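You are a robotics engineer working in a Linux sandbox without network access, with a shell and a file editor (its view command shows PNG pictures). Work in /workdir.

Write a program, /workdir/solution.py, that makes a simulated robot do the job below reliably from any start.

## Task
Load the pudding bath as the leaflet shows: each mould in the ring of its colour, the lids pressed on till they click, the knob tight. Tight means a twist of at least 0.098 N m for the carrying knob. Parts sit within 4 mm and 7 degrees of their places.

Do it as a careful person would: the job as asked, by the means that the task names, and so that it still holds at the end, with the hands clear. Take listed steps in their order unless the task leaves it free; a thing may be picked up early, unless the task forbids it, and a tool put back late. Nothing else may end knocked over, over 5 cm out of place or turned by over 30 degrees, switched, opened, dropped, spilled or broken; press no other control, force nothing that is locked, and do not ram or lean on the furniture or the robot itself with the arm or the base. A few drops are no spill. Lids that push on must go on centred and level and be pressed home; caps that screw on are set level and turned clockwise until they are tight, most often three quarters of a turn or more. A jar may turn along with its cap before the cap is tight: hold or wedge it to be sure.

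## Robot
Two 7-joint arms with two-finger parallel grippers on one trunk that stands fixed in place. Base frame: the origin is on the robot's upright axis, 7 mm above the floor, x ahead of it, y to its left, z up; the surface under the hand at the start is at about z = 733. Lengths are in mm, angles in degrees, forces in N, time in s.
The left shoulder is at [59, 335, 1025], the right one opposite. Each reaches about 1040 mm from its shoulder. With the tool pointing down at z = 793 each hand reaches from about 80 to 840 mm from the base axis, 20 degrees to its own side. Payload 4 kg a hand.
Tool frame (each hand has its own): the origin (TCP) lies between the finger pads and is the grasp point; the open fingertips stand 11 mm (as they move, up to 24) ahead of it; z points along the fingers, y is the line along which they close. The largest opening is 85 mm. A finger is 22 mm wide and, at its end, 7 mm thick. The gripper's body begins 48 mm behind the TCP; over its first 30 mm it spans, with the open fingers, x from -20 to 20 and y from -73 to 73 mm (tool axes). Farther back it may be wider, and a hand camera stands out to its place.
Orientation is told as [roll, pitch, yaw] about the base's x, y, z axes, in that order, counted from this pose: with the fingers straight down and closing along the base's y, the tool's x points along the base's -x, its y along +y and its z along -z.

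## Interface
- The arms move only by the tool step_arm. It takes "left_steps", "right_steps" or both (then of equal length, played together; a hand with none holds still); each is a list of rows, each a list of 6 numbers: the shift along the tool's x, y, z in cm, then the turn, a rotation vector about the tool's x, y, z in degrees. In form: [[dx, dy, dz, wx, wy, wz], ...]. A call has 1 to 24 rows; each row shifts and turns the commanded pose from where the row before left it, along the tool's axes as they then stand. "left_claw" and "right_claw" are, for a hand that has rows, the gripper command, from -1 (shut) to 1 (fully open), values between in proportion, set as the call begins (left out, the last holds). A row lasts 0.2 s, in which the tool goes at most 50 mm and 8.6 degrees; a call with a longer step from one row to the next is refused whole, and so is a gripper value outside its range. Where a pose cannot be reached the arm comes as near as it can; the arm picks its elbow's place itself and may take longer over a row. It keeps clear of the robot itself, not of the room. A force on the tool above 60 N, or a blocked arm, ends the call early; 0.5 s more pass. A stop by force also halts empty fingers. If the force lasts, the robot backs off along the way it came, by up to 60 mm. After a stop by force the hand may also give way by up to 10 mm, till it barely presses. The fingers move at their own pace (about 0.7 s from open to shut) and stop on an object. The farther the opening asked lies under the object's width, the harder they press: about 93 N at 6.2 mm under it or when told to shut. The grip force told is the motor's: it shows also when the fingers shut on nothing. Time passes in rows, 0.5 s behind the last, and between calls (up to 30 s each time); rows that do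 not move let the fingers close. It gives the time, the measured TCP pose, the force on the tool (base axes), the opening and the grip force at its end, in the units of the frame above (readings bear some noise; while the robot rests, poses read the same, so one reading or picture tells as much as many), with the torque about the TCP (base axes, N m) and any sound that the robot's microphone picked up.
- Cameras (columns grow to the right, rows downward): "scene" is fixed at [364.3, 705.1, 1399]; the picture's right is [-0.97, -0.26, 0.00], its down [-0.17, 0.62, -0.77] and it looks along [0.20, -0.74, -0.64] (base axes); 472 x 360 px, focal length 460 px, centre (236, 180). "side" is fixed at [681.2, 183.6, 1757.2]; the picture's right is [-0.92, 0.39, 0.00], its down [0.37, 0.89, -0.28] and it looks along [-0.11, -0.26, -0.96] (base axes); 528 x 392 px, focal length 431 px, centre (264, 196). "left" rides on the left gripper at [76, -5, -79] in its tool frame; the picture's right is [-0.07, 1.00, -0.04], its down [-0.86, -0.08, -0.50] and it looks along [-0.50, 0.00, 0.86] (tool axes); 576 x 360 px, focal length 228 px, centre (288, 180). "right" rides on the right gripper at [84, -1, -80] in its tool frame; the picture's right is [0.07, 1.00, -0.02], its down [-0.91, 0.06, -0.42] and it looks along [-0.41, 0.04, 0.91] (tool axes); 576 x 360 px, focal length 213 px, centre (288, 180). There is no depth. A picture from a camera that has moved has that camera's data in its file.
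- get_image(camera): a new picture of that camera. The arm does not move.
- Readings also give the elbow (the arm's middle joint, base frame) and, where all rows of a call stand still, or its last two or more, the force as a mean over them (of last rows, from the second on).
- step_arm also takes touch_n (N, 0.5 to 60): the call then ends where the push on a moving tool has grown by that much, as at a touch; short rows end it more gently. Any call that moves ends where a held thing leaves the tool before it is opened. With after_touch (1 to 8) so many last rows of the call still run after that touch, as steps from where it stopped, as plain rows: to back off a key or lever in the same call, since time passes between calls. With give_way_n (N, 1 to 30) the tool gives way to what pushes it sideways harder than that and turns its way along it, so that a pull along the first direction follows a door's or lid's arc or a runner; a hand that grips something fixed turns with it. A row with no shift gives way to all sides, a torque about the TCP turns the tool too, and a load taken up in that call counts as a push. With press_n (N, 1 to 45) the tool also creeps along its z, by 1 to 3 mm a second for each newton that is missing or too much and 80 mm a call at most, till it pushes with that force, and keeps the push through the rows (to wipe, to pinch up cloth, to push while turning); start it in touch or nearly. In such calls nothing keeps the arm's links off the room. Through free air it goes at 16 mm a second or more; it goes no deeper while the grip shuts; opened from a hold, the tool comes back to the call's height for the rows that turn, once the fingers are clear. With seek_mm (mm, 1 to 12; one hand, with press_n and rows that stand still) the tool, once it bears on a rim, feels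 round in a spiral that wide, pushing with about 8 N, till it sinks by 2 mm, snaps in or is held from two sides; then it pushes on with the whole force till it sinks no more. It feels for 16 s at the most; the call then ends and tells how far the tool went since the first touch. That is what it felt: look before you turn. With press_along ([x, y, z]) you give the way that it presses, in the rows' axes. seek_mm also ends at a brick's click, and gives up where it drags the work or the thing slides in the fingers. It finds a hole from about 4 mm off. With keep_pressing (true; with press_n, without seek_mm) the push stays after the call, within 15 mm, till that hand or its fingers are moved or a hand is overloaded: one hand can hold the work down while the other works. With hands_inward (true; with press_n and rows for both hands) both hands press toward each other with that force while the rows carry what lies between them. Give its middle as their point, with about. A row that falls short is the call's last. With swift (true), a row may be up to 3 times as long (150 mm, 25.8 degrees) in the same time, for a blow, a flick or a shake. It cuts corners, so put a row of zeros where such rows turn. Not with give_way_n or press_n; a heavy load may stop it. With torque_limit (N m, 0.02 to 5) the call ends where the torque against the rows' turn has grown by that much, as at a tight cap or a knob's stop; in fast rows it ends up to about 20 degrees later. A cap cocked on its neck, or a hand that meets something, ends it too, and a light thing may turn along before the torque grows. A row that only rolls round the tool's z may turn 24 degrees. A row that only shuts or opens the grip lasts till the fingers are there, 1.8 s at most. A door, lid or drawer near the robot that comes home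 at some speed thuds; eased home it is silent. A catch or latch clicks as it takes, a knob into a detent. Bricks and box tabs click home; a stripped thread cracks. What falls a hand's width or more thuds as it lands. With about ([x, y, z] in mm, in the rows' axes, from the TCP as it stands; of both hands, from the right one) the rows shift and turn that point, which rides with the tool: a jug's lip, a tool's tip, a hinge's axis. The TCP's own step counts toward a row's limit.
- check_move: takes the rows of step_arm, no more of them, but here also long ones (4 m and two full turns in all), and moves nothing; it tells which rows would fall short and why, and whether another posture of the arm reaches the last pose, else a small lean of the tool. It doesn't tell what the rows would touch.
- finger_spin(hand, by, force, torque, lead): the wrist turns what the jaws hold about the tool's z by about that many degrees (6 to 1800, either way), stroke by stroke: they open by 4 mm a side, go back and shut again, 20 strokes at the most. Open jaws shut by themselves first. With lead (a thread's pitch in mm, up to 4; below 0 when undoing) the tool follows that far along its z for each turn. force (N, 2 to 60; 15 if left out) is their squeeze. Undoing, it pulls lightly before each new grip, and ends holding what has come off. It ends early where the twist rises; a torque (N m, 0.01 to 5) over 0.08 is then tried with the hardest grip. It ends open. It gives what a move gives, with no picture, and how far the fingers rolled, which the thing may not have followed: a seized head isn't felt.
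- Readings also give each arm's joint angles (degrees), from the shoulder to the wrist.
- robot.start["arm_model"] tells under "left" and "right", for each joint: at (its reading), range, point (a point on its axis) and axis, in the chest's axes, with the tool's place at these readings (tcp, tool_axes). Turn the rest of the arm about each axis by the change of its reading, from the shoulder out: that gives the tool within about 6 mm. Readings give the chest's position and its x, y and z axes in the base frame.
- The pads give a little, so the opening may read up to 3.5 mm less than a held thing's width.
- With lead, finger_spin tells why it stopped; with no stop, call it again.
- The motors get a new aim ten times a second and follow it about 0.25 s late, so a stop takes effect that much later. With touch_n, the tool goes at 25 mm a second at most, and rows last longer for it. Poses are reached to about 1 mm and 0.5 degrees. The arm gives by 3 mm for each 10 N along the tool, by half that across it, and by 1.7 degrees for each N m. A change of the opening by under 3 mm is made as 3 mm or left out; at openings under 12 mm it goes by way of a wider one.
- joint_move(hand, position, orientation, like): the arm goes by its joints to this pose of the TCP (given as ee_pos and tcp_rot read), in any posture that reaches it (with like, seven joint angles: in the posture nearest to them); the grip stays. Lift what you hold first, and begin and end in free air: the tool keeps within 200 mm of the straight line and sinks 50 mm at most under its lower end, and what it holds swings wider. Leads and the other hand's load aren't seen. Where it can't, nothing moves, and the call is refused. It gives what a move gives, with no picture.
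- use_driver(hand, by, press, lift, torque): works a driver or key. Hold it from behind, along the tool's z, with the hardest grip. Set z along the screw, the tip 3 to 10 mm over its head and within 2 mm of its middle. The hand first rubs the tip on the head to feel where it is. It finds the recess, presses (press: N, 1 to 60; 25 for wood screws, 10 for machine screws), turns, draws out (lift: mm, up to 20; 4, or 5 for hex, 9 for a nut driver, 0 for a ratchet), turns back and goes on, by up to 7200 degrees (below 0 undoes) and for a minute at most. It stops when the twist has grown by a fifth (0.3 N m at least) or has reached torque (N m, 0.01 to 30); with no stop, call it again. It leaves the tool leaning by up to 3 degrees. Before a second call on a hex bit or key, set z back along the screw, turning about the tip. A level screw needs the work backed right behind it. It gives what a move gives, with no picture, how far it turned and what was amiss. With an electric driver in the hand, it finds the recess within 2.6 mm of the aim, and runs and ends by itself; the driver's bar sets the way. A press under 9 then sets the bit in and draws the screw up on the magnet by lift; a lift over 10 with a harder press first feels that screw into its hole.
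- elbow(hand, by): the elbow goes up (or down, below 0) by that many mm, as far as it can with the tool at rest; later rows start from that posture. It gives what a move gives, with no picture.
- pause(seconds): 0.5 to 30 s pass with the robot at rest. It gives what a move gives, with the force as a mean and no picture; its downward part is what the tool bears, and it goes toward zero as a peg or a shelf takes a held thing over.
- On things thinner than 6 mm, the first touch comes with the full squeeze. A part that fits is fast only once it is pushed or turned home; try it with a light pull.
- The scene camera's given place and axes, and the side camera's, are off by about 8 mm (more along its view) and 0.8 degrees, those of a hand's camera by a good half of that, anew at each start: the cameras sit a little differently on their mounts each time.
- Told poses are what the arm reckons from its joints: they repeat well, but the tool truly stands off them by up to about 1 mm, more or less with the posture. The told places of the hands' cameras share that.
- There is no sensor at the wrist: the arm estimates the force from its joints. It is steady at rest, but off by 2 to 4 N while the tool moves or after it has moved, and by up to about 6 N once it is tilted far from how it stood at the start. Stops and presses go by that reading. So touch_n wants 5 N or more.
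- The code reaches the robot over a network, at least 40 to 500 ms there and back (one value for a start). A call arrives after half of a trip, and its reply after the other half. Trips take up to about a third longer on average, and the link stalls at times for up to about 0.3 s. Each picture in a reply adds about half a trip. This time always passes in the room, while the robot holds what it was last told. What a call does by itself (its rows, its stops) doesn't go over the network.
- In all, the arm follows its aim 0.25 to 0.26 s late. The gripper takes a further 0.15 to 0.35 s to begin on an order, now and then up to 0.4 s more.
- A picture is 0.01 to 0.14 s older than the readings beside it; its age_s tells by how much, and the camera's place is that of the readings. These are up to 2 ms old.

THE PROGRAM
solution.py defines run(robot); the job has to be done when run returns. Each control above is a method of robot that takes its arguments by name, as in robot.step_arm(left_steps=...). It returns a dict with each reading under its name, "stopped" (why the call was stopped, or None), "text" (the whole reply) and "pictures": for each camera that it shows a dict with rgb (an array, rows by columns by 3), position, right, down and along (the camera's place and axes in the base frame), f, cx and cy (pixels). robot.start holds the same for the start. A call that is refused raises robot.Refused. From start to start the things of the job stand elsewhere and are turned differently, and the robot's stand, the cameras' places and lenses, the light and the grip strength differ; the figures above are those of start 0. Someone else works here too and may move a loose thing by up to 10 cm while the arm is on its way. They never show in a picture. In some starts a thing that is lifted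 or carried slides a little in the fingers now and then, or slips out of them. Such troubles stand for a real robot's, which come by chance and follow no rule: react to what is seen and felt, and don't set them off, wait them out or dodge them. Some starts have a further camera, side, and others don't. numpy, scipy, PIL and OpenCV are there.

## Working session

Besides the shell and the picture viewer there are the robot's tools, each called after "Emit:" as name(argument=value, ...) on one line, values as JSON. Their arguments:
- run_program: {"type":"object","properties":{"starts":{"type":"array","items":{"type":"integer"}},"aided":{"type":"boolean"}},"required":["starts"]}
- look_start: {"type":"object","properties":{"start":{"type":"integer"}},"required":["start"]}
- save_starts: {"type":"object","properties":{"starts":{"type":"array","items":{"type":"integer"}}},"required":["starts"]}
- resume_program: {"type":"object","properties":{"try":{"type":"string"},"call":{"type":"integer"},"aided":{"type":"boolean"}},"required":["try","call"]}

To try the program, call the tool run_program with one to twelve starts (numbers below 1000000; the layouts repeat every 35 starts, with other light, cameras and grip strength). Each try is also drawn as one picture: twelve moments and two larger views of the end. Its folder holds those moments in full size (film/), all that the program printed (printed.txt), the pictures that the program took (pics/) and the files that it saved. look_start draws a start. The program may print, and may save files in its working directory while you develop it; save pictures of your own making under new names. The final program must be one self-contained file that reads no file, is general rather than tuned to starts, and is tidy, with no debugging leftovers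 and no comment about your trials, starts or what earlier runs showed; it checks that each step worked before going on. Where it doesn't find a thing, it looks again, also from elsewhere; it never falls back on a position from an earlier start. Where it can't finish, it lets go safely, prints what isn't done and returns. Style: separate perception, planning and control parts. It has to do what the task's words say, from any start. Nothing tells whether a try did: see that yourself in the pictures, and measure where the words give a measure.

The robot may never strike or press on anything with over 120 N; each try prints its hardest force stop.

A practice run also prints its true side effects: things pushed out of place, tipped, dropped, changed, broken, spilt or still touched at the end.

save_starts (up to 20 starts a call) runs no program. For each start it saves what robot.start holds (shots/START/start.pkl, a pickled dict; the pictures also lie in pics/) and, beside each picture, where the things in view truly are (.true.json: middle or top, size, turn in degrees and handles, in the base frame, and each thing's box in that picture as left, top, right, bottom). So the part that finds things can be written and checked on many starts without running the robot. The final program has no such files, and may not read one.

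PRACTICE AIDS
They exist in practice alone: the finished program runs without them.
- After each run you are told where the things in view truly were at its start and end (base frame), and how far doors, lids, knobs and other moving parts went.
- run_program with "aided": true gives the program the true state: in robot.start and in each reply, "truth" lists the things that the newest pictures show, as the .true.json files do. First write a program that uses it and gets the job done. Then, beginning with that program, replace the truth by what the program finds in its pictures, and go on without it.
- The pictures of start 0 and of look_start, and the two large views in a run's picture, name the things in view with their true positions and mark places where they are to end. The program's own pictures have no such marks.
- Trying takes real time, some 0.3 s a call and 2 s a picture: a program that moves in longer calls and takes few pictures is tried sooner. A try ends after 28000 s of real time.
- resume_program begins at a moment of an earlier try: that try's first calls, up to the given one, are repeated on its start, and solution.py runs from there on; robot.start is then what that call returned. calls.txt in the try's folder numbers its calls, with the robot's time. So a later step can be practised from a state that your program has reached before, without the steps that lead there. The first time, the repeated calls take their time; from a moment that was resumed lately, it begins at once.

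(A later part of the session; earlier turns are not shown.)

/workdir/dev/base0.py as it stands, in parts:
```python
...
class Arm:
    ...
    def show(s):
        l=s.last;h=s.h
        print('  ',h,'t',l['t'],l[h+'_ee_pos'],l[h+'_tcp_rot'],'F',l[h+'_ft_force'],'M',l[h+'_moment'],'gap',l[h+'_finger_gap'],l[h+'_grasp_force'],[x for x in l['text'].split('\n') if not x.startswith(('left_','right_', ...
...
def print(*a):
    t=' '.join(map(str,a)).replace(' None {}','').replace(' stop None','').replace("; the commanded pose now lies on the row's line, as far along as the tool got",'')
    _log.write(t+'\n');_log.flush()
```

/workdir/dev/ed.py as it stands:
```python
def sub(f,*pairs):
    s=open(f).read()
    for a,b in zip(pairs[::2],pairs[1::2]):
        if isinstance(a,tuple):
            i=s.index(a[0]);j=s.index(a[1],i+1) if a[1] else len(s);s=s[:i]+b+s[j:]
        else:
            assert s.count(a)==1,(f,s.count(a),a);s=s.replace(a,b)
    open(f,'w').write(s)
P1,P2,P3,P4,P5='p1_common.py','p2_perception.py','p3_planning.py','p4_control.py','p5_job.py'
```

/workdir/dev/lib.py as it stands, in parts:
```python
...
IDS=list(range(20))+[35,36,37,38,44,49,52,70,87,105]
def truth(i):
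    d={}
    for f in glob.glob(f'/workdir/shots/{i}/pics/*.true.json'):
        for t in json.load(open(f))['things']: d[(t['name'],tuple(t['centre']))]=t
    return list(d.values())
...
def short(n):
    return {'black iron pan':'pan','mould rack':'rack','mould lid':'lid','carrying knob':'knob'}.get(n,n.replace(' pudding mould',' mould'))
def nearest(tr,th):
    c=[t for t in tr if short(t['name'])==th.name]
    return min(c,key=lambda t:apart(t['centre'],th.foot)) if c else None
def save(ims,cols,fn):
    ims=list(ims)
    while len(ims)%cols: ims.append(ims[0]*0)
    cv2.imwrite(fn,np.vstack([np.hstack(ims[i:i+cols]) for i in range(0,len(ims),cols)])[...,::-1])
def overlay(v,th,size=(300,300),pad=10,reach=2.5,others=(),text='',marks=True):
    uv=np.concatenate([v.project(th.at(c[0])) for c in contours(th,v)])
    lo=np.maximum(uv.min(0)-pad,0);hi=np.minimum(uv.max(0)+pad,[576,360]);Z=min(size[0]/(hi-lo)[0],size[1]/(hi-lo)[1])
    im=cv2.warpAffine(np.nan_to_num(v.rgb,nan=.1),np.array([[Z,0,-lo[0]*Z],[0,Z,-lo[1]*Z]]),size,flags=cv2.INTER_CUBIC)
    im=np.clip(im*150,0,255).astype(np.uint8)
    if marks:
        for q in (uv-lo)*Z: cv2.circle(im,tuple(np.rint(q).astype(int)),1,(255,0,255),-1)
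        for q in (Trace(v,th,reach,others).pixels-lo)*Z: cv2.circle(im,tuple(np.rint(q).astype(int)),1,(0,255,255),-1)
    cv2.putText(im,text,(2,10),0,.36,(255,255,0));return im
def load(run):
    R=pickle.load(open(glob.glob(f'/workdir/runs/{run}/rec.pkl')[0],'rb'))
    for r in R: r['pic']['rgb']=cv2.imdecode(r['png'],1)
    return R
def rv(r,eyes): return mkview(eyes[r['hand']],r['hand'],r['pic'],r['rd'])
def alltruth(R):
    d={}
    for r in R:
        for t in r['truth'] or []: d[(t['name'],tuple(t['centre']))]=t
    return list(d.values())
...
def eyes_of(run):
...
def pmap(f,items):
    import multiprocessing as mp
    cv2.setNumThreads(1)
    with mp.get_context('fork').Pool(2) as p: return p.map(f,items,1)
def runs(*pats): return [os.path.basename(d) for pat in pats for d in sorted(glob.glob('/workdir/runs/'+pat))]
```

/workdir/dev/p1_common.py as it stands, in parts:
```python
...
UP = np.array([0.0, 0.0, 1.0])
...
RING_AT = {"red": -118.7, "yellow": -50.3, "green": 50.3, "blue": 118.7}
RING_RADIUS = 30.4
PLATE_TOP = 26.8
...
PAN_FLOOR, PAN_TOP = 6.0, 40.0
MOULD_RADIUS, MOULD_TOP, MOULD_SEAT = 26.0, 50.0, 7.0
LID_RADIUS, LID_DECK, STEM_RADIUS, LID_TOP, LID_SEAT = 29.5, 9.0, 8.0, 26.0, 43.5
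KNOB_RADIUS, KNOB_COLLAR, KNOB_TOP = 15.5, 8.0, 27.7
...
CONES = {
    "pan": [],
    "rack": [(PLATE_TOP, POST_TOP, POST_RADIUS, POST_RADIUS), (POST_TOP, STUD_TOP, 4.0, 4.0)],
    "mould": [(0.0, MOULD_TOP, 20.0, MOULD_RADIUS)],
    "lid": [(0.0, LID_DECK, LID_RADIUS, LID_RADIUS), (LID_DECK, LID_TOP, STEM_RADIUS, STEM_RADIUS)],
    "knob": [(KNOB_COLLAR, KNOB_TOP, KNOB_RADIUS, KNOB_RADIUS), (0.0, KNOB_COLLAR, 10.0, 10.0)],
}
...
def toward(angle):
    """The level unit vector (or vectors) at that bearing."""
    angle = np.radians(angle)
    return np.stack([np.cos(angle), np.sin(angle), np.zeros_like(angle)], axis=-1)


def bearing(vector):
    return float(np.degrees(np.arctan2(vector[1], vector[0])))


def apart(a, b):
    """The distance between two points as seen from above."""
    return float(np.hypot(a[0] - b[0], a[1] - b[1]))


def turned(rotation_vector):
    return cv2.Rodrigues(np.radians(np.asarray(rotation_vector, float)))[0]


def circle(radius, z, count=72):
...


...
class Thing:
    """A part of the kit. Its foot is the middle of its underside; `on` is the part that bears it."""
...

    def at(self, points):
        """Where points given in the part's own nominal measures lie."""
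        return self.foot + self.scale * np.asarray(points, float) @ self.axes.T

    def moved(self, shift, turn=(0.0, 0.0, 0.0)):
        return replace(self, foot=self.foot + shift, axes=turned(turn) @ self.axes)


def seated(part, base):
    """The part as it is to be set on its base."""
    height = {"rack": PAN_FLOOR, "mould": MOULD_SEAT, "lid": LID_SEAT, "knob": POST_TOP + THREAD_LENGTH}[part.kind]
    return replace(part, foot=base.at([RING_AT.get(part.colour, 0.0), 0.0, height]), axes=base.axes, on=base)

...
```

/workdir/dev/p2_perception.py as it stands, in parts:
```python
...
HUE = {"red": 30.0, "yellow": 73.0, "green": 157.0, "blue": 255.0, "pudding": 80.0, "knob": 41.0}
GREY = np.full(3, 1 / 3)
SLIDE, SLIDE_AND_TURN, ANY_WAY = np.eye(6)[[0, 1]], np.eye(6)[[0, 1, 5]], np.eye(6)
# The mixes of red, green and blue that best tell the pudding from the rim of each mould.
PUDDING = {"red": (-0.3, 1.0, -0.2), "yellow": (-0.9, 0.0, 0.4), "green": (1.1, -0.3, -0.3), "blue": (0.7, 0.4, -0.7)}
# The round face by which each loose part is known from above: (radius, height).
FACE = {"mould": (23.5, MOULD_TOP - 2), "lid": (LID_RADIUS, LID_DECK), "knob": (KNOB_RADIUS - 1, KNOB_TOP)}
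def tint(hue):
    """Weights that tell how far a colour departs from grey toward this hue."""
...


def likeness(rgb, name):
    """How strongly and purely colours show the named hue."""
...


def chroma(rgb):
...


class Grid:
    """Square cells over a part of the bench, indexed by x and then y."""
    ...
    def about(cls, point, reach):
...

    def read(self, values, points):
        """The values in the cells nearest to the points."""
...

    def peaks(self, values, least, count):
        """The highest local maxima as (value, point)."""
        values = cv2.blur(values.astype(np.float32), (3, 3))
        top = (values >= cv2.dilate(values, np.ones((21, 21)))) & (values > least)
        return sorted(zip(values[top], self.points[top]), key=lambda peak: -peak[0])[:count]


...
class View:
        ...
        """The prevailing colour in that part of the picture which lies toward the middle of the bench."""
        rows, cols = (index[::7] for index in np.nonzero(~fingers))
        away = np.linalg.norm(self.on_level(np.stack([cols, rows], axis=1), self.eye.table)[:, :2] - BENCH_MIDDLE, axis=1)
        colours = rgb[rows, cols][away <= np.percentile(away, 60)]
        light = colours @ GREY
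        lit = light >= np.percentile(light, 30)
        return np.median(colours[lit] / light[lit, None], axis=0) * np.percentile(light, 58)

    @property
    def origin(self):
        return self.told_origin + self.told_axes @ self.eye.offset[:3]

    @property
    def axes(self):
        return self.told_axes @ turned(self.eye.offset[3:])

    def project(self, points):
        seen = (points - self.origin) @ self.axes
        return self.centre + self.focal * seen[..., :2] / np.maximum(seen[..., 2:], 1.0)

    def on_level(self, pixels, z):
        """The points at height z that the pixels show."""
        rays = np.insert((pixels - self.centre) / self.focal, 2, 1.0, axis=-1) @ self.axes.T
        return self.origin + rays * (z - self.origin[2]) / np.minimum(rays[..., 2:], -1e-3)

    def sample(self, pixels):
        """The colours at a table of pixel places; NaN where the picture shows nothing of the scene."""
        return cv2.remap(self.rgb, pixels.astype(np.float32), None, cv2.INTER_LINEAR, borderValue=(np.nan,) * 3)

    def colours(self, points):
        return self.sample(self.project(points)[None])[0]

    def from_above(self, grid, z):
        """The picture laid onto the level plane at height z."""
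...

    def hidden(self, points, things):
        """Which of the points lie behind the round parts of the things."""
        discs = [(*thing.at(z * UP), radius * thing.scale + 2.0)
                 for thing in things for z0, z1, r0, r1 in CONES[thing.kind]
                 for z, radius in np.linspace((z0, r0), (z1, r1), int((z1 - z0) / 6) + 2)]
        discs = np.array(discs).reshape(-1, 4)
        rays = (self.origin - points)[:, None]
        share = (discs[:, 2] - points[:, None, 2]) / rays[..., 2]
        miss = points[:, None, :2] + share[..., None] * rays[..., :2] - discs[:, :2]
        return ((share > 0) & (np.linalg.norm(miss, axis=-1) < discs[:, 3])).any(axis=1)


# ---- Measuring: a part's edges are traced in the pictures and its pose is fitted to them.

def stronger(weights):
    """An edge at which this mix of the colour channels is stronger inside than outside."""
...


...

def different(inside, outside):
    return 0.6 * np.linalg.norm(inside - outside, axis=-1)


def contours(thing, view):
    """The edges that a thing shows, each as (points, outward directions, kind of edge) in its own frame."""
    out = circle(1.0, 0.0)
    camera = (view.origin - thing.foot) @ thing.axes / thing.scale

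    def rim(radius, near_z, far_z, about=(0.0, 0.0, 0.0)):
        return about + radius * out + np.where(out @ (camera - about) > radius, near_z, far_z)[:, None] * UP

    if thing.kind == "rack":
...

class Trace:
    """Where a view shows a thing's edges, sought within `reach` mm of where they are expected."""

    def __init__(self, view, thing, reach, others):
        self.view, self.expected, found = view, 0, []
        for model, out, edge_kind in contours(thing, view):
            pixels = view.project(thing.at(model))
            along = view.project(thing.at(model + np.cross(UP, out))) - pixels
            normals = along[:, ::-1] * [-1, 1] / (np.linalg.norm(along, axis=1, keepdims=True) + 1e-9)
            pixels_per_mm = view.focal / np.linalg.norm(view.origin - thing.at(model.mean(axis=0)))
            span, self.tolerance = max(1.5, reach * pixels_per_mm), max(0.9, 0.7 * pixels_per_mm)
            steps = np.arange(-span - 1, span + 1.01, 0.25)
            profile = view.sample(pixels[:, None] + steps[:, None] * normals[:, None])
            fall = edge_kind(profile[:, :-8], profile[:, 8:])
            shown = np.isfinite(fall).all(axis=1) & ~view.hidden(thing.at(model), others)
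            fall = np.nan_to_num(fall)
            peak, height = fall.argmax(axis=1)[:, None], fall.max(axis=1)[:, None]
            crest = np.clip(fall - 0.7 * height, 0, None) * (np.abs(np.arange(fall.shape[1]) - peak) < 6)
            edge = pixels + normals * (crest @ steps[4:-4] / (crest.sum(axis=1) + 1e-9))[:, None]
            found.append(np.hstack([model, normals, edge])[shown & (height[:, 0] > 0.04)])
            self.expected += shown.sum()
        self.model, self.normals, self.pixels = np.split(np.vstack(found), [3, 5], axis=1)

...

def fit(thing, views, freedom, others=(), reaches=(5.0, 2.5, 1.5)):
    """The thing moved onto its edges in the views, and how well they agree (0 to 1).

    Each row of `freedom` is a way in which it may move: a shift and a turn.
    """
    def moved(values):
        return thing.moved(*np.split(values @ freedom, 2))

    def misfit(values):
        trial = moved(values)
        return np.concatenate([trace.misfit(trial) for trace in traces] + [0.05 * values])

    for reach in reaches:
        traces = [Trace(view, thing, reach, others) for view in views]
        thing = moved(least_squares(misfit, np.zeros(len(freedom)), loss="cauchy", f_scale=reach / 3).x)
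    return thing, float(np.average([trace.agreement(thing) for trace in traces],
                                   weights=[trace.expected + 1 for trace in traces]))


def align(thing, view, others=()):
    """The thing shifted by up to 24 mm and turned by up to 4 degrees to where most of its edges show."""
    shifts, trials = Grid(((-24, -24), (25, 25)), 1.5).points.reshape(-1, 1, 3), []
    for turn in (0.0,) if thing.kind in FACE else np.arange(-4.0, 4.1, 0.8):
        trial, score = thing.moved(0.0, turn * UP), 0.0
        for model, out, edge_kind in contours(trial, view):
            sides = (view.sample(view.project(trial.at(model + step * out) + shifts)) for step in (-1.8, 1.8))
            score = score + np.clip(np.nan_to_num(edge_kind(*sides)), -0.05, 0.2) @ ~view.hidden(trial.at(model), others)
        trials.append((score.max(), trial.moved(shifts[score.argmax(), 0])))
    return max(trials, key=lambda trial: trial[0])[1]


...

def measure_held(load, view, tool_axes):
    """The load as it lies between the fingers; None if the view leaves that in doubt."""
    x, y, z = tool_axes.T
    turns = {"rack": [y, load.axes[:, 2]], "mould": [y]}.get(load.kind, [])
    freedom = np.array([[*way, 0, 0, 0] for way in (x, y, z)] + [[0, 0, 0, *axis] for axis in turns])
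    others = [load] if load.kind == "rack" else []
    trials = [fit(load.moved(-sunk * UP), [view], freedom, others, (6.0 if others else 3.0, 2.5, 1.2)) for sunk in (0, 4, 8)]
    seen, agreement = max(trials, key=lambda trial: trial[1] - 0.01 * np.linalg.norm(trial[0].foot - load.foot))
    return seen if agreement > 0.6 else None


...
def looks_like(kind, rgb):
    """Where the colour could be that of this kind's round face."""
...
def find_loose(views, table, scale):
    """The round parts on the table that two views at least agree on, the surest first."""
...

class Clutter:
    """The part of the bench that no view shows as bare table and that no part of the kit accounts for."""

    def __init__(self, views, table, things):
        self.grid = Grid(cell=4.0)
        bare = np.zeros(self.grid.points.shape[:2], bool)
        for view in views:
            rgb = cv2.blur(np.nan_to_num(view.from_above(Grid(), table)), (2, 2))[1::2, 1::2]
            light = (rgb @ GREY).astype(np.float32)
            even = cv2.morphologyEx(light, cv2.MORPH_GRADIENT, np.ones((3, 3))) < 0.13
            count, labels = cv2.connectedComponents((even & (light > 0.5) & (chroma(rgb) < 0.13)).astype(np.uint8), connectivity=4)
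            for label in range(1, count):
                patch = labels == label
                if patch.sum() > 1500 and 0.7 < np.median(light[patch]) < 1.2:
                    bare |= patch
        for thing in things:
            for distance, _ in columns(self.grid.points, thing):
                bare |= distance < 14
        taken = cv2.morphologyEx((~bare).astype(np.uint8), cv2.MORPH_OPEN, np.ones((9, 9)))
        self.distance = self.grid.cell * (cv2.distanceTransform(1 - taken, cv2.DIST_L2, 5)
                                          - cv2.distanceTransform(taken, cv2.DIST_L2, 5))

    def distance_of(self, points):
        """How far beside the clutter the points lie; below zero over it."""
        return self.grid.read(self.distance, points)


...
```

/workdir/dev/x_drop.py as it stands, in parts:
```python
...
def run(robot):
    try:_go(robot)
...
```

View /workdir/dev/a.png

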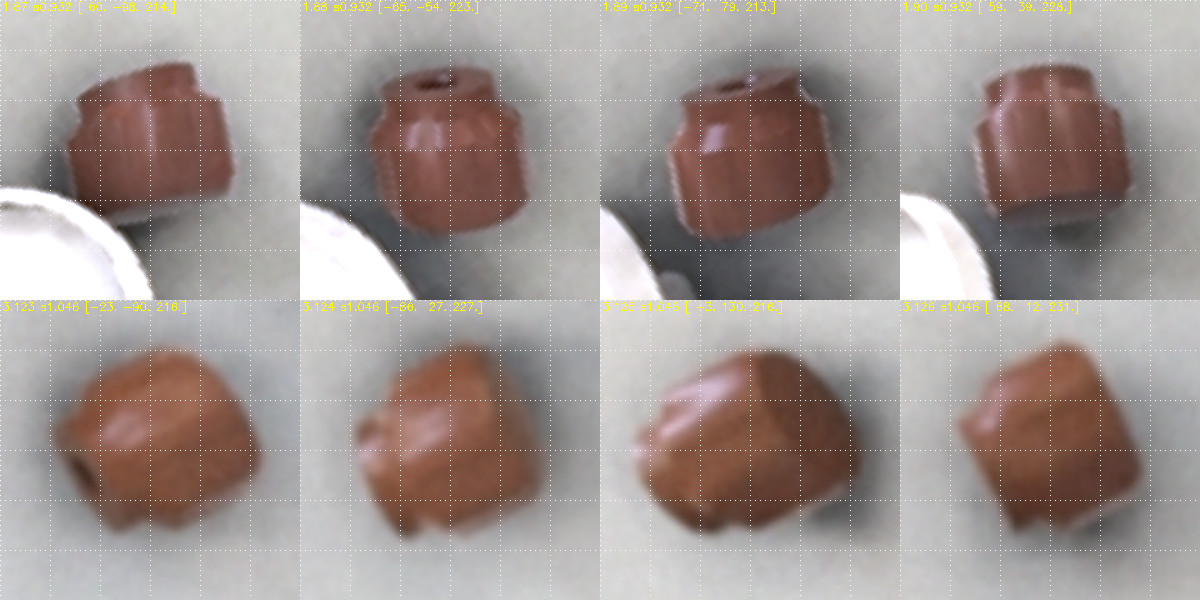

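```bash
cd /workdir/dev && cp -r . /tmp/dev_bak1 && python - <<'E'
from ed import *
sub(P1,
'(0.0, KNOB_COLLAR, 10.0, 10.0)','(0.0, KNOB_COLLAR, 11.7, 11.7)',
'''    def at(self, points):''','''    @property
    def middle(self):
        return self.at(max((top for _, top, _, _ in CONES[self.kind]), default=PAN_TOP) / 2 * UP)

    def slant(self, heading):
        """How far its top leans away from that bearing."""
        return float(np.degrees(np.arctan2(-self.axes[:, 2] @ toward(heading), self.axes[2, 2])))

    def discs(self):
        """Its round solids cut into slices: their middles and radii."""
        slices = np.reshape([cut for z0, z1, r0, r1 in CONES[self.kind]
                             for cut in np.linspace((z0, r0), (z1, r1), int((z1 - z0) / 6) + 2)], (-1, 2))
        return self.at(slices[:, :1] * UP), slices[:, 1] * self.scale

    def at(self, points):''',
'''        return replace(self, foot=self.foot + shift, axes=turned(turn) @ self.axes)
''','''        return replace(self, foot=self.foot + shift, axes=turned(turn) @ self.axes)

    def tipped(self, lean, way):
        """The part with its middle where it is and its top leaning toward that bearing."""
        tipped = replace(self, axes=turned(lean * toward(way + 90)))
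        return tipped.moved(self.middle - tipped.middle)
''')
sub(P2,
'SLIDE, SLIDE_AND_TURN, ANY_WAY = np.eye(6)[[0, 1]], np.eye(6)[[0, 1, 5]], np.eye(6)','SLIDE, SLIDE_AND_TURN, ANY_WAY = np.eye(6)[[0, 1]], np.eye(6)[[0, 1, 5]], np.eye(6)\nOUT = circle(1.0, 0.0)\nROUND = np.cross(UP, OUT)',
('    def hidden(self, points','# ---- Measuring'),'''    def hidden(self, points, things):
        """Which of the points lie behind the round solids of the things."""
        hidden, rays = np.zeros(len(points), bool), (self.origin - points)[:, None]
        for thing in things:
            middles, radii = thing.discs()
            share = (middles - points[:, None]) @ thing.axes[:, 2] / (rays @ thing.axes[:, 2] + 1e-9)
            miss = np.linalg.norm(points[:, None] + share[..., None] * rays - middles, axis=-1)
            hidden |= ((share > 0) & (miss < radii + 2.0)).any(axis=1)
        return hidden


''',
('def contours(thing, view):','class Trace'),'''def rim(thing, view, radius, near_z, far_z, about=(0.0, 0.0, 0.0)):
    """A circle in the thing's frame whose side toward the camera lies at another height than the rest."""
    camera = (view.origin - thing.at(about)) @ thing.axes / thing.scale
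    return about + radius * OUT + np.where(OUT @ camera > radius, near_z, far_z)[:, None] * UP


def contours(thing, view):
    """The edges that an upright thing shows, each as (points, anticlockwise directions, kind of edge) in its own frame."""
    if thing.kind == "rack":
        return [(circle(RING_RADIUS, PLATE_TOP) + [along, 0, 0], ROUND, stronger(tint(HUE[colour])))
                for colour, along in RING_AT.items()]
    if thing.kind == "pan":
        sides = [((x, sign * 43.0, PAN_TOP), (-sign, 0, 0)) for sign in (1, -1) for x in range(-140, 141, 7)]
        ends = [((sign * 157.8, y, PAN_TOP), (0, sign, 0)) for sign in (1, -1) for y in range(-30, 31, 4)]
        handles = [((sign * 177.0, y, PAN_TOP - 4), (0, sign, 0)) for sign in (1, -1) for y in range(-21, 22, 3)]
        return [(*np.array(sides + ends + handles, float).transpose(1, 0, 2), darker)]
    if thing.kind == "mould":
        hollow = 0.0 if thing.colour == "yellow" else 3.3  # a yellow wall hardly differs from the pudding
        edges = [(rim(thing, view, 23.4, MOULD_TOP, MOULD_TOP - hollow), ROUND, stronger(PUDDING[thing.colour or "blue"]))]
        if thing.colour:
            _, top, low_radius, top_radius = CONES["mould"][0]
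            camera = (view.origin - thing.foot) @ thing.axes / thing.scale
            wall_shows = OUT @ camera > low_radius + (top_radius - low_radius) * camera[2] / top
            points = np.where(wall_shows[:, None], circle(low_radius, 0.0), circle(top_radius, top))
            clear = ~wall_shows | (thing.on is None)
            edges.append((points[clear], ROUND[clear], stronger(tint(HUE[thing.colour]))))
        return edges
    if thing.kind == "knob":
        return [(rim(thing, view, 14.8, KNOB_COLLAR - 2, KNOB_TOP - 1), ROUND, browner)]
    if thing.on is None:
        return [(circle(LID_RADIUS, LID_DECK), ROUND, stronger(GREY))]
    return [(rim(thing, view, LID_RADIUS, 0.0, LID_DECK), ROUND, different)]


def lid_rims(rack, view):
    """The edges of a rack whose rings lie under closed moulds."""
    return [(rim(rack, view, LID_RADIUS, 0.0, LID_DECK, (along, 0.0, MOULD_SEAT + LID_SEAT)), ROUND, different)
            for along in RING_AT.values()]


def outline(part, view):
    """The edges of a round part that may lie any way up."""
    hulls, edges = [], []
    for z0, z1, r0, r1 in CONES[part.kind]:
        corners = np.concatenate([circle(r0, z0, 32), circle(r1, z1, 32)])
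        pixels = view.project(part.at(corners)).astype(np.float32)
        order = cv2.convexHull(pixels, clockwise=True, returnPoints=False)[:, 0]
        hulls.append((corners[np.append(order, order[0])], pixels[order]))
    edge_kind = {"lid": different, "knob": browner}.get(part.kind) or stronger(tint(HUE[part.colour]))
    for corners, own in hulls:
        marks = np.cumsum([0.0, *np.linalg.norm(np.diff(corners, axis=0), axis=1)])
        points, ahead = (np.stack([np.interp(np.arange(0, marks[-1] - 1, 3.0) + step, marks, values) for values in corners.T], axis=1)
                         for step in (0.0, 0.5))
        outer = [all(hull is own or cv2.pointPolygonTest(hull, tuple(pixel), False) < 0 for _, hull in hulls)
                 for pixel in view.project(part.at(points))]
        if any(outer):
            edges.append((points[outer], (ahead - points)[outer], edge_kind))
    if part.kind == "lid":
        from_over = (view.origin - part.foot) @ part.axes[:, 2] > 0
        edges.append(((circle(STEM_RADIUS, LID_TOP) if from_over else circle(MOULD_RADIUS + 0.5, 0.0))[::3], ROUND[::3], different))
    return edges


''',
'''def different(inside, outside):''','''def browner(inside, outside):
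    return (inside - outside) @ (2 * tint(HUE["knob"]) - 0.25 * GREY)


def different(inside, outside):''',
'def __init__(self, view, thing, reach, others):','def __init__(self, view, thing, reach, others, edges=contours):',
'''        for model, out, edge_kind in contours(thing, view):
            pixels''','''        for model, ahead, edge_kind in edges(thing, view):
            pixels''',
'thing.at(model + np.cross(UP, out))','thing.at(model + ahead)',
'reaches=(5.0, 2.5, 1.5)):','reaches=(5.0, 2.5, 1.5), edges=contours):',
'traces = [Trace(view, thing, reach, others) for view in views]','traces = [Trace(view, thing, reach, others, edges) for view in views]',
('def align(','def measure_held'),'''def align(thing, view, others=(), edges=contours):
    """The thing shifted by up to 24 mm and turned by up to 4 degrees to where most of its edges show."""
    shifts, trials = Grid(((-24, -24), (25, 25)), 1.5).points.reshape(-1, 1, 3), []
    for turn in (0.0,) if thing.kind in FACE else np.arange(-4.0, 4.1, 0.8):
        trial, score = thing.moved(0.0, turn * UP), 0.0
        for model, ahead, edge_kind in edges(trial, view):
            sides = (view.sample(view.project(trial.at(model + step * np.cross(ahead, UP)) + shifts)) for step in (-1.8, 1.8))
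            score = score + np.clip(np.nan_to_num(edge_kind(*sides)), -0.05, 0.2) @ ~view.hidden(trial.at(model), others)
        trials.append((score.max(), trial.moved(shifts[score.argmax(), 0])))
    return max(trials, key=lambda trial: trial[0])[1]


def measure(thing, view, things):
    """The thing as the view shows it, near where it is expected; None if it is not there."""
    edges = contours
    if thing.kind == "rack" and sum(other.kind == "lid" and isinstance(other.on, Thing) for other in things) > 2:
        edges, things = lid_rims, [other for other in things if other.kind in ("rack", "knob")]
    others = [other for other in things if other is not thing or thing.kind == "rack"]
    freedom = SLIDE if thing.kind in FACE else SLIDE_AND_TURN
    seen, agreement = fit(align(thing, view, others, edges), [view], freedom, others, (3.0, 2.0), edges)
    return seen if agreement > 0.52 else None


''',
'class Clutter:','''def paint(part, rgb):
    """How much the colours look like some side of the part."""
    light = rgb @ GREY
    if part.kind == "lid":
        return np.clip(light - 5 * np.maximum(chroma(rgb) - 0.1 * light, 0), 0.7, 1.5)
    if part.kind == "knob":
        return looks_like("knob", rgb) + 0 * light
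    return np.maximum(likeness(rgb, part.colour) > 0.06 * light, 0.6 * looks_like("mould", rgb)) + 0 * light


def find_blobs(part, views, table, grid, things):
    """Points, at any height, where all views show a patch of the part's colour and size; the clearest first."""
    inner, outer = (int(share * FACE[part.kind][0] * part.scale / grid.cell) | 1 for share in (1.7, 3.0))
    heights, scores = table + np.arange(14.0, 90.0, 8.0), []
    for z in heights:
        maps = np.stack([paint(part, view.from_above(grid, z)) for view in views])
        shown = np.isfinite(maps).sum(axis=0)
        mean = np.nansum(maps, axis=0) / np.maximum(shown, 1)
        spread = np.nansum(np.abs(maps - mean), axis=0) / np.maximum(shown, 1)
        score = cv2.blur(mean - spread, (inner, inner)) - cv2.blur(mean, (outer, outer))
        free = cv2.erode((shown > 1).astype(np.uint8), np.ones((inner, inner))) > 0
        for thing in things:
            free &= np.linalg.norm((grid.points + z * UP - thing.middle) * [1, 1, 0.6], axis=-1) > FACE.get(thing.kind, [0])[0]
        scores.append(score * free)
    best = np.argmax(scores, axis=0)
    return [point + heights[grid.read(best, point)] * UP for _, point in grid.peaks(np.max(scores, axis=0), 0.02, 8)]


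def fit_fallen(part, views, point, things):
    """The part as it best fits the views about that point, any way up, and how well it does (0 to 1)."""
    part = replace(part.moved(point - part.middle), on=None)
    others = [thing for thing in things if apart(thing.foot, point) < 100]
    starts = [part.tipped(lean, way) for lean, count in ((0, 1), (40, 6), (90, 10), (140, 6), (180, 1))
              for way in np.arange(count) * 360.0 / count]
    fits = [fit(start, views, ANY_WAY, others, (10.0, 6.0, 3.0), outline) for start in starts]
    best = max(fits, key=lambda trial: trial[1])[0]
    way = bearing(best.axes[:, 2])
    turned_over = best.tipped(180 - best.lean, way + 180)
    turned_over = turned_over.moved(best.at(LID_DECK * UP) - turned_over.foot) if part.kind == "lid" else turned_over
    return max((fit(start, views, ANY_WAY, others, (4.0, 2.5, 1.5), outline) for start in (best, turned_over)),
               key=lambda trial: trial[1])


class Clutter:''')
sub('lib.py','others=(),text=\'\',marks=True):','others=(),text=\'\',marks=True,edges=None):\n    edges=edges or contours','for c in contours(th,v)','for c in edges(th,v)','Trace(v,th,reach,others)','Trace(v,th,reach,others,edges)')
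E
cat > t14.py <<'E'
from lib import *
def one(run):
    eyes,s=eyes_of(run);R=load(run);o=[];ims=[]
    sv=[r for r in R if r['tag']=='after'];V=[rv(r,eyes) for r in sv];tr=alltruth(sv)
    known=[Thing(*t) for t in pickle.load(open(f'/workdir/runs/{run}/scene.pkl','rb'))];T=known[0].foot[2]
    loose=find_loose(V,T,s)
    o.append(f'{run} loose: '+' '.join(f"{p.name}:{nearest(tr,p)['tilt']}/{apart(nearest(tr,p)['centre'],p.foot):.0f}/{nearest(tr,p)['centre'][2]-T:.0f}" for p in loose))
    known+=[p for p in loose if nearest(tr,p)['tilt']<3 and apart(nearest(tr,p)['centre'],p.foot)<6]
    for tag in dict.fromkeys(r['tag'] for r in R if r['tag'].startswith('near')):
        _,n,c,t=tag.split(':');c=np.array(eval(c));n=n.split();part=Thing(n[-1],c,s,colour=n[0] if len(n)>1 else '')
        t0=time.time();bl=find_blobs(part,V,T,Grid(cell=3.0),known);t1=time.time()
        d=[apart(b,c) for b in bl];k=int(np.argmin(d)) if d else -1
        vs=[rv(r,eyes) for r in R if r['tag']==tag]
        b2=find_blobs(part,vs,T,Grid.about(c,70),known);p=min(b2,key=lambda b:apart(b,c),default=c+50)
        th,ag=fit_fallen(part,vs,p,known)
        o.append(f'  {part.name} t{t} rank {k}/{len(bl)} {(bl[k]-c).round() if d else 0} close {(p-c).round()} fit {ag:.2f} lean {th.lean:.0f} err {(th.middle-c).round(1)} {t1-t0:.1f}s {time.time()-t1:.1f}s')
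        ims.append(overlay(vs[0],th,(200,200),edges=outline,reach=1.5,text=f'{run[9:]} {t} {ag:.2f}'))
    return o,ims
res=pmap(one,runs('019*'));print('\n'.join(l for o,_ in res for l in o));save([i for _,m in res for i in m],7,'a.png')
E
OMP_NUM_THREADS=1 python t14.py
```

```text
019_start1 loose: lid:0/1/13 red mould:0/7/36 green mould:0/2/36 blue mould:0/1/24 knob:90/1/16 lid:142/3/14 lid:142/2/14
  yellow mould t84 rank 0/8 [ 5. -2. 15.] close [-4.  0. 15.] fit 1.00 lean 84 err [-0.6 -0.3 -1.3] 0.6s 1.6s
  lid t142 rank 4/8 [ 129. -210.   24.] close [ 0. -4. -0.] fit 0.85 lean 143 err [-0.7 -0.5  0.4] 0.6s 1.8s
  lid t0 rank 4/8 [ 2. -6. -5.] close [ 0. -4. -5.] fit 0.88 lean 1 err [-0.6 -0.8 -1.2] 0.5s 1.8s
  lid t142 rank 6/8 [ 85. -49.  -0.] close [-2. -4.  8.] fit 0.80 lean 143 err [-0.5 -0.1 -0.1] 0.6s 1.9s
  knob t90 rank 0/8 [-1. -2.  6.] close [0. 0. 6.] fit 0.78 lean 89 err [-0.8 -0.3 -1.5] 0.6s 1.7s
019_start14 loose: knob:0/1/15 blue mould:0/0/26 green mould:0/0/26 lid:0/0/14 red mould:0/8/39
  lid t11 rank 5/8 [-4. -3. -6.] close [-4. -2. -6.] fit 0.95 lean 10 err [ 0.2  0.4 -0.1] 0.6s 1.8s
  lid t0 rank 1/8 [ 0. -2. -8.] close [-2.  0. -8.] fit 0.93 lean 1 err [-0.3  0.   0.1] 0.6s 1.9s
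  lid t0 rank 0/8 [ 0. -2. -9.] close [ 0. -2. -9.] fit 0.89 lean 1 err [ 0.1 -0.9 -1. ] 0.6s 1.9s
019_start3 loose: lid:0/1/14 blue mould:0/1/27 lid:0/1/14 knob:90/2/17 yellow mould:0/2/41
  red mould t51 rank 2/8 [ -4. -11.   5.] close [ -4. -12.  -3.] fit 0.91 lean 52 err [-0.2  0.   1.4] 0.6s 1.5s
  green mould t84 rank 0/8 [ 6. -4.  5.] close [ 4. -2.  5.] fit 0.90 lean 83 err [0.3 0.3 0.9] 0.6s 1.5s
  lid t0 rank 3/8 [ -3.  -2. -10.] close [-2.  0. -2.] fit 0.90 lean 1 err [-1.4  0.2 -0.4] 0.6s 1.8s
  lid t9 rank 4/8 [-7. -4. -6.] close [-2. -4. -6.] fit 0.93 lean 8 err [-0.8 -0.4  0.3] 0.6s 1.8s
  knob t90 rank 0/8 [ 0. -2. -3.] close [0. 0. 5.] fit 0.79 lean 87 err [-0.9 -0.8 -0.5] 0.6s 1.5s
019_start6 loose: lid:0/0/12 lid:0/1/12 lid:0/1/12 blue mould:0/1/23 green mould:0/2/35
  yellow mould t0 rank 1/8 [  0.   1. -20.] close [-2.  2.  4.] fit 0.87 lean 1 err [ 0.2 -0.4 -0.8] 0.6s 1.8s
  lid t38 rank 4/8 [208. -34. -42.] close [ 0.  6. -2.] fit 0.92 lean 37 err [-0.3  0.1  0.3] 0.6s 1.9s
  knob t88 rank 1/8 [ 2.  0. 11.] close [ 0.  0. 11.] fit 0.56 lean 131 err [-3.1 -0.4  6.1] 0.6s 1.8s
019_start9 loose: red mould:0/1/26 lid:0/1/14 lid:0/1/14 lid:180/3/14 green mould:0/6/40 green mould:0/13/40
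  lid t180 rank 1/8 [0. 2. 8.] close [2. 2. 8.] fit 0.91 lean 179 err [-0.5  0.1  0.3] 0.5s 1.5s
  lid t57 rank 1/8 [-80. 212. -12.] close [10.  0.  4.] fit 0.98 lean 56 err [-0.2  0.   0.4] 0.5s 1.8s
  knob t0 rank 0/8 [ 0. -2.  6.] close [-2. -2.  6.] fit 0.67 lean 2 err [-0.9  0.5 -0.6] 0.6s 1.7s
```

```bash
cd /workdir/dev && python - <<'E'
from lib import *
print([(i,short(t['name']),t['tilt']) for i in IDS for t in truth(i) if short(t['name']).split()[-1] in ('lid','mould','knob','rack','pan') and t['tilt']>1])
ims=[]
pk=Grid.peaks
def p2(s,v,*a):
    global M;M=v;return pk(s,v,a[0],30)
Grid.peaks=p2
for run in runs('019_start1','019_start6','019_start9'):
    eyes,s=eyes_of(run);R=load(run)
    sv=[r for r in R if r['tag']=='after'];V=[rv(r,eyes) for r in sv];tr=alltruth(sv)
    known=[Thing(*t) for t in pickle.load(open(f'/workdir/runs/{run}/scene.pkl','rb'))];T=known[0].foot[2]
    g=Grid(cell=3.0);bl=find_blobs(Thing('lid',UP,s),V,T,g,known)
    im=cv2.resize(np.clip(M*500,0,255).astype(np.uint8),None,fx=1.8,fy=1.8);im=np.dstack([im]*3)
    for t in tr:
        if 'lid' in t['name']:
            q=(np.array(t['centre'][:2])-g.corner)/3*1.8;cv2.circle(im,(int(q[1]),int(q[0])),20,(0,255,0));print(run,t['tilt'],[(k,round(apart(b,t['centre']))) for k,b in enumerate(bl) if apart(b,t['centre'])<30])
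    ims.append(im.transpose(1,0,2))
save(ims,3,'a.png')
E
```

```text
[]
019_start1 142 []
019_start1 0 [(4, 6)]
019_start1 142 [(8, 4)]
019_start1 0 []
019_start6 38 [(9, 5)]
019_start6 0 [(15, 1)]
019_start6 0 []
019_start6 0 []
019_start9 0 [(4, 2)]
019_start9 0 [(3, 2)]
019_start9 180 [(1, 2)]
019_start9 57 [(10, 4)]
```

View /workdir/dev/a.png

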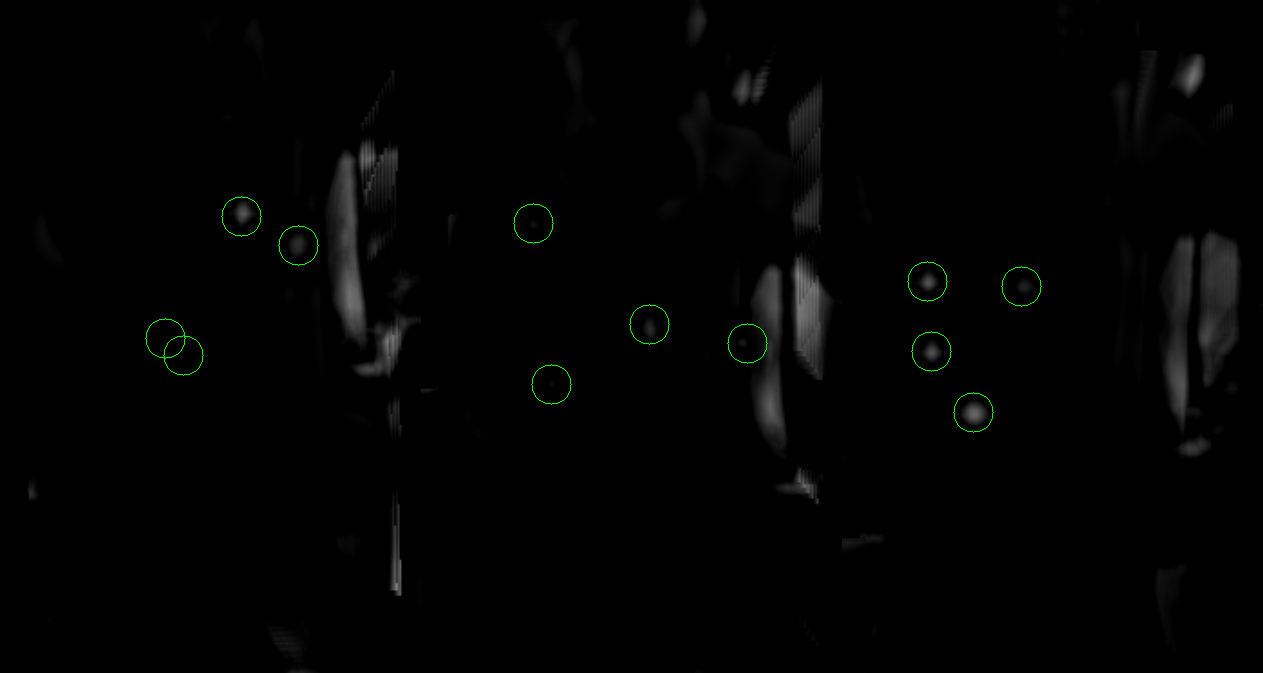

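```bash
cd /workdir/dev && python - <<'E'
from ed import *
sub(P2,
'''    def peaks(self, values, least, count):
        """The highest local maxima as (value, point)."""
        values = cv2.blur(values.astype(np.float32), (3, 3))
        top = (values >= cv2.dilate(values, np.ones((21, 21)))) & (values > least)''','''    def peaks(self, values, least, count):
        """The highest local maxima as (value, point)."""
        values, size = cv2.blur(values.astype(np.float32), (3, 3)), int(42 / self.cell) | 1
        top = (values >= cv2.dilate(values, np.ones((size, size)))) & (values > least)''',
('def find_blobs','def fit_fallen'),'''def find_blobs(part, views, table, grid, things):
    """Points, at any height, where the views show a patch of the part's colour and size; the clearest first."""
    radius = max(part.discs()[1])
    size, around = int(radius / grid.cell) | 1, circle(1.6 * radius, 0.0, 10)
    heights, scores = table + np.arange(14.0, 90.0, 8.0), []
    for z in heights:
        maps = np.stack([paint(part, view.from_above(grid, z)) for view in views])
        shown = np.isfinite(maps).sum(axis=0)
        mean = cv2.blur(np.nansum(maps, axis=0) / np.maximum(shown, 1), (size, size))
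        ground = np.sort(grid.read(mean, grid.points[:, :, None] + around))[..., 4:].mean(axis=-1)
        free = shown > 1
        for thing in things:
            if thing.kind in FACE:
                free &= np.linalg.norm((grid.points + z * UP - thing.middle) * [1, 1, 0.6], axis=-1) > FACE[thing.kind][0]
        scores.append((mean - ground) * free)
    best = np.argmax(scores, axis=0)
    return [point + heights[grid.read(best, point)] * UP for _, point in grid.peaks(np.max(scores, axis=0), 0.04, 12)]


''')
E
OMP_NUM_THREADS=1 python t14.py | grep -v loose
```

```text
  yellow mould t84 rank 2/12 [ 2.  4. 23.] close [ 0. -6. 23.] fit 0.98 lean 84 err [-0.6 -0.5 -0.7] 0.8s 1.7s
  lid t142 rank 6/12 [ 0. -3.  8.] close [ 0. -2. -0.] fit 0.85 lean 143 err [-0.7 -0.5  0.4] 0.8s 1.9s
  lid t0 rank 1/12 [-7. -9.  3.] close [-8. -8.  3.] fit 0.88 lean 0 err [-0.6 -0.8 -1.2] 0.7s 2.0s
  lid t142 rank 0/12 [ 1. -4. -0.] close [-2. -2.  8.] fit 0.80 lean 143 err [-0.5 -0.1 -0.1] 0.7s 1.8s
  knob t90 rank 1/12 [-1. -2.  6.] close [0. 0. 6.] fit 0.78 lean 89 err [-0.8 -0.3 -1.5] 0.8s 1.7s
  lid t11 rank 3/12 [-16.  -6.  -6.] close [-12.  -8.   2.] fit 0.95 lean 10 err [ 0.2  0.4 -0. ] 0.8s 2.1s
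  lid t0 rank 2/12 [ -9. -11.  -8.] close [ -4. -10.   0.] fit 0.93 lean 1 err [-0.3  0.   0.1] 0.8s 2.2s
  lid t0 rank 1/12 [  3. -11.  -9.] close [-8. -6. -1.] fit 0.90 lean 1 err [ 0.1 -0.9 -1. ] 0.7s 1.9s
  red mould t51 rank 1/12 [-7. -5. 21.] close [-2. -4. 21.] fit 0.93 lean 52 err [-0.1  0.   1.4] 0.7s 1.7s
  green mould t84 rank 0/12 [ 0. -1. 13.] close [ 0.  0. 21.] fit 0.90 lean 83 err [0.3 0.3 0.9] 0.8s 1.7s
  lid t0 rank 4/12 [ -9.  -8. -10.] close [  4. -12.  -2.] fit 0.90 lean 1 err [-1.4  0.2 -0.4] 0.8s 2.2s
  lid t9 rank 5/12 [-10. -10.   2.] close [ -2. -14.  -6.] fit 0.93 lean 8 err [-0.8 -0.4  0.3] 0.8s 2.1s
  knob t90 rank 1/12 [ 0.  1. -3.] close [-2.  2. 13.] fit 0.83 lean 90 err [-0.9 -1.  -0.8] 0.9s 1.8s
  yellow mould t0 rank 8/12 [0. 7. 4.] close [ 2. -4.  4.] fit 0.88 lean 0 err [ 0.2 -0.5 -0.8] 0.7s 1.8s
  lid t38 rank 0/12 [-8.  5. -2.] close [-10.   6.  -2.] fit 0.93 lean 37 err [-0.3  0.1  0.3] 0.8s 2.1s
  knob t88 rank 1/12 [ 2.  0. 11.] close [ 2.  2. 11.] fit 0.54 lean 127 err [ 2.  -1.4  7.5] 0.8s 2.0s
  lid t180 rank 0/12 [ 0. -1.  8.] close [0. 0. 8.] fit 0.91 lean 179 err [-0.5  0.1  0.3] 0.8s 1.7s
  lid t57 rank 1/12 [ 7. -4. 12.] close [10. -6.  4.] fit 0.98 lean 56 err [-0.2 -0.   0.4] 0.8s 2.1s
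  knob t0 rank 3/12 [0. 1. 6.] close [0. 2. 6.] fit 0.69 lean 6 err [-1.4  0.3  0.2] 0.9s 1.7s
```

```bash
cd /workdir/dev && cat > t15.py <<'E'
from lib import *
def one(run):
    eyes,s=eyes_of(run);R=load(run);o=[]
    sv=[r for r in R if r['tag']=='after'];V=[rv(r,eyes) for r in sv];tr=alltruth(sv)
    known=[Thing(*t) for t in pickle.load(open(f'/workdir/runs/{run}/scene.pkl','rb'))];T=known[0].foot[2]
    for n in ['lid','knob']+[c+' mould' for c in RING_AT if not any(k.colour==c for k in known)]:
        n=n.split();part=Thing(n[-1],UP,s,colour=n[0] if len(n)>1 else '');good=[];bad=[]
        for b in find_blobs(part,V,T,Grid(cell=3.0),known):
            vs=sorted([v for v in V if np.isfinite(v.colours(b+circle(20,0,6))).all()],key=lambda v:apart(v.origin,b))[:4]
            if len(vs)<2: continue
            th,ag=fit_fallen(part,vs,b,known);t=nearest(tr,th);d=np.linalg.norm(th.middle-t['centre'])
            if d<12: good.append(f"{ag:.2f} t{t['tilt']}/{th.lean:.0f} d{d:.0f}")
            else: bad.append((round(ag,2),th.middle.round().astype(int).tolist(),len(vs)))
        o.append(f'{run[9:]} {part.name} {good} BAD {sorted(bad)[::-1][:2]}')
    return o
print('\n'.join(l for o in pmap(one,runs('019*')) for l in o))
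E
time OMP_NUM_THREADS=1 python t15.py
```

```text
1 lid ['0.74 t142/139 d2', '0.70 t0/12 d4', '0.79 t142/143 d0'] BAD [(0.6, [837, -181, 754], 3), (0.54, [849, 31, 793], 3)]
1 knob ['0.94 t90/95 d2'] BAD [(0.59, [872, -94, 805], 3), (0.59, [857, -280, 787], 3)]
1 yellow mould ['0.98 t84/85 d1'] BAD [(0.75, [652, -27, 766], 4), (0.54, [481, -373, 759], 3)]
1 blue mould ['0.88 t0/2 d0'] BAD [(0.38, [628, -261, 761], 4), (0.26, [769, 213, 719], 4)]
14 lid ['0.88 t0/1 d1', '0.95 t0/1 d1', '0.92 t11/10 d1', '0.82 t0/4 d2'] BAD [(0.59, [941, 219, 796], 2), (0.44, [594, -548, 798], 2)]
14 knob ['1.00 t0/177 d5'] BAD [(0.74, [520, -15, 799], 4), (0.63, [929, 216, 755], 2)]
14 green mould ['0.92 t0/1 d0'] BAD [(0.44, [523, -14, 776], 4), (0.4, [539, -549, 814], 2)]
14 blue mould ['0.84 t0/0 d1'] BAD [(0.36, [555, -464, 769], 2), (0.35, [723, 174, 784], 4)]
3 lid ['0.93 t0/1 d1', '0.86 t9/8 d2', '0.90 t0/1 d2'] BAD [(0.5, [933, -431, 811], 2), (0.5, [926, -142, 794], 2)]
3 knob ['0.86 t90/88 d1'] BAD [(0.57, [881, 200, 770], 3), (0.52, [959, -469, 813], 2)]
3 red mould ['0.96 t51/52 d1'] BAD [(0.83, [665, -550, 768], 4), (0.63, [696, 60, 791], 4)]
3 green mould ['0.88 t84/85 d1'] BAD [(0.5, [663, -543, 815], 2), (0.46, [699, 59, 788], 4)]
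3 blue mould ['0.85 t0/2 d1'] BAD [(0.52, [698, 55, 810], 4), (0.29, [679, -548, 775], 2)]
6 lid ['0.96 t38/37 d1'] BAD [(0.51, [835, -144, 773], 3), (0.5, [796, -439, 781], 2)]
6 knob ['0.60 t88/125 d5'] BAD [(0.7, [872, 101, 818], 2), (0.66, [853, 208, 761], 3)]
6 yellow mould ['0.92 t0/2 d1'] BAD [(0.84, [453, -501, 762], 4), (0.56, [386, 65, 806], 3)]
6 blue mould ['0.83 t0/2 d1'] BAD [(0.35, [388, 15, 798], 4), (0.33, [616, 150, 826], 4)]
9 lid ['0.81 t180/175 d2', '0.95 t57/56 d0', '0.90 t0/1 d1', '0.83 t0/10 d4'] BAD [(0.71, [809, 17, 776], 4), (0.61, [822, -100, 754], 4)]
9 knob ['0.75 t0/4 d1'] BAD [(0.65, [852, -144, 773], 3), (0.65, [841, 39, 802], 3)]
9 red mould ['0.89 t0/2 d1'] BAD [(0.93, [347, -298, 756], 3), (0.5, [524, -618, 754], 2)]
9 yellow mould [] BAD [(0.88, [529, -40, 757], 4), (0.67, [525, -637, 739], 2)]
real	2m43.915s
user	4m27.669s
sys	0m1.420s
```

```bash
cd /workdir/dev && cat > t16.py <<'E'
from lib import *
def one(run):
    eyes,s=eyes_of(run);R=load(run);o=[]
    sv=[r for r in R if r['tag']=='after'] or R[:8];V=[rv(r,eyes) for r in sv];tr=alltruth(sv)
    for t in sorted(tr,key=lambda t:t['name']):
        n=short(t['name'])
        if n in('red mould','yellow mould','knob') or 'pot' in n:
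            c=np.array(t['centre']);vs=sorted([v for v in V if np.isfinite(v.colours(c+circle(20,0,6))).all()],key=lambda v:apart(v.origin,c))[:4]
            if not vs: continue
            th=Thing('knob' if n=='knob' else 'mould',c,s,colour='yellow' if 'yel' in n else 'red');th=th.moved(c-th.middle)
            if t['tilt']>3: th=fit_fallen(th,vs,c,[])[0]
            else: th=fit(th,vs,SLIDE,edges=outline)[0]
            rgb=np.concatenate([v.colours(th.middle+0.93*(th.at(e[0])-th.middle)) for v in vs for e in outline(th,v)]);rgb=rgb[np.isfinite(rgb).all(1)]
            h=np.degrees(np.arctan2(rgb@tint(90.),rgb@tint(0.)));o.append(f"{n[:6]} {np.median(h):.0f} c{np.median(chroma(rgb)/(rgb@GREY)):.2f}")
    return run[:3]+run[9:]+' '+' | '.join(o)
print('\n'.join(pmap(one,runs('019*','018*','017*'))))
E
OMP_NUM_THREADS=1 python t16.py; grep -o '"name": "[a-z ]*pot"[^}]*' ../shots/[0-3]/pics/*.true.json | cut -c1-200 | head -3
```

```text
0191 knob 39 c0.26 | red mo 33 c0.63 | yellow 69 c0.49
01914 knob 43 c0.27 | orange 50 c0.19 | pink p 26 c0.15 | red mo 42 c0.57 | yellow 71 c0.46
0193 knob 42 c0.23 | orange 58 c0.45 | red mo 39 c0.79 | yellow 76 c0.74
0196 knob 32 c0.21 | orange 51 c0.54 | red mo 47 c0.71 | yellow 71 c0.76
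0199 knob 45 c0.36 | red mo 41 c0.50 | yellow 70 c0.35
0180 knob 40 c0.21 | orange 48 c0.52 | red mo 36 c0.46 | yellow 71 c0.47
01814 knob 44 c0.24 | red mo 40 c0.52 | yellow 69 c0.55
0182 knob 42 c0.23 | orange 48 c0.57 | red mo 40 c0.52 | yellow 73 c0.52
0184 knob 44 c0.33 | red mo 35 c0.51 | yellow 71 c0.52
0185 knob 35 c0.28 | red mo 40 c0.55 | yellow 70 c0.55
0189 knob 49 c0.24 | red mo 42 c0.45 | yellow 70 c0.36
0170 knob 40 c0.24 | orange 48 c0.45 | red mo 36 c0.49 | yellow 72 c0.49
0171 knob 39 c0.23 | red mo 33 c0.51 | yellow 71 c0.53
0172 knob 40 c0.22 | orange 47 c0.47 | pink p 13 c0.28 | red mo 41 c0.47 | yellow 73 c0.49
0173 knob 47 c0.28 | orange 58 c0.36 | red mo 43 c0.64 | yellow 76 c0.63
0174 knob 42 c0.31 | orange 44 c0.27 | red mo 38 c0.56 | yellow 73 c0.53
0175 knob 35 c0.19 | orange 48 c0.59 | red mo 37 c0.50 | yellow 70 c0.51
0176 knob 48 c0.32 | orange 50 c0.45 | red mo 47 c0.60 | yellow 70 c0.58
0177 knob 37 c0.32 | orange 50 c0.20 | pink p 16 c0.22 | red mo 37 c0.56 | yellow 71 c0.52
../shots/2/pics/000_left.true.json:"name": "orange pudding pot", "centre": [569.0, -379.0, 772.0], "size": [46.0, 46.0, 49.0], "yaw": -27.0, "tilt": 0, "foot_top_z": [747.0, 796.0]
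../shots/2/pics/000_right.true.json:"name": "orange pudding pot", "centre": [569.0, -379.0, 772.0], "size": [46.0, 46.0, 49.0], "yaw": -27.0, "tilt": 0, "foot_top_z": [747.0, 796.0], "box": [124, 177,
../shots/2/pics/000_scene.true.json:"name": "orange pudding pot", "centre": [569.0, -379.0, 772.0], "size": [46.0, 46.0, 49.0], "yaw": -27.0, "tilt": 0, "foot_top_z": [747.0, 796.0], "box": [303, 331,
```

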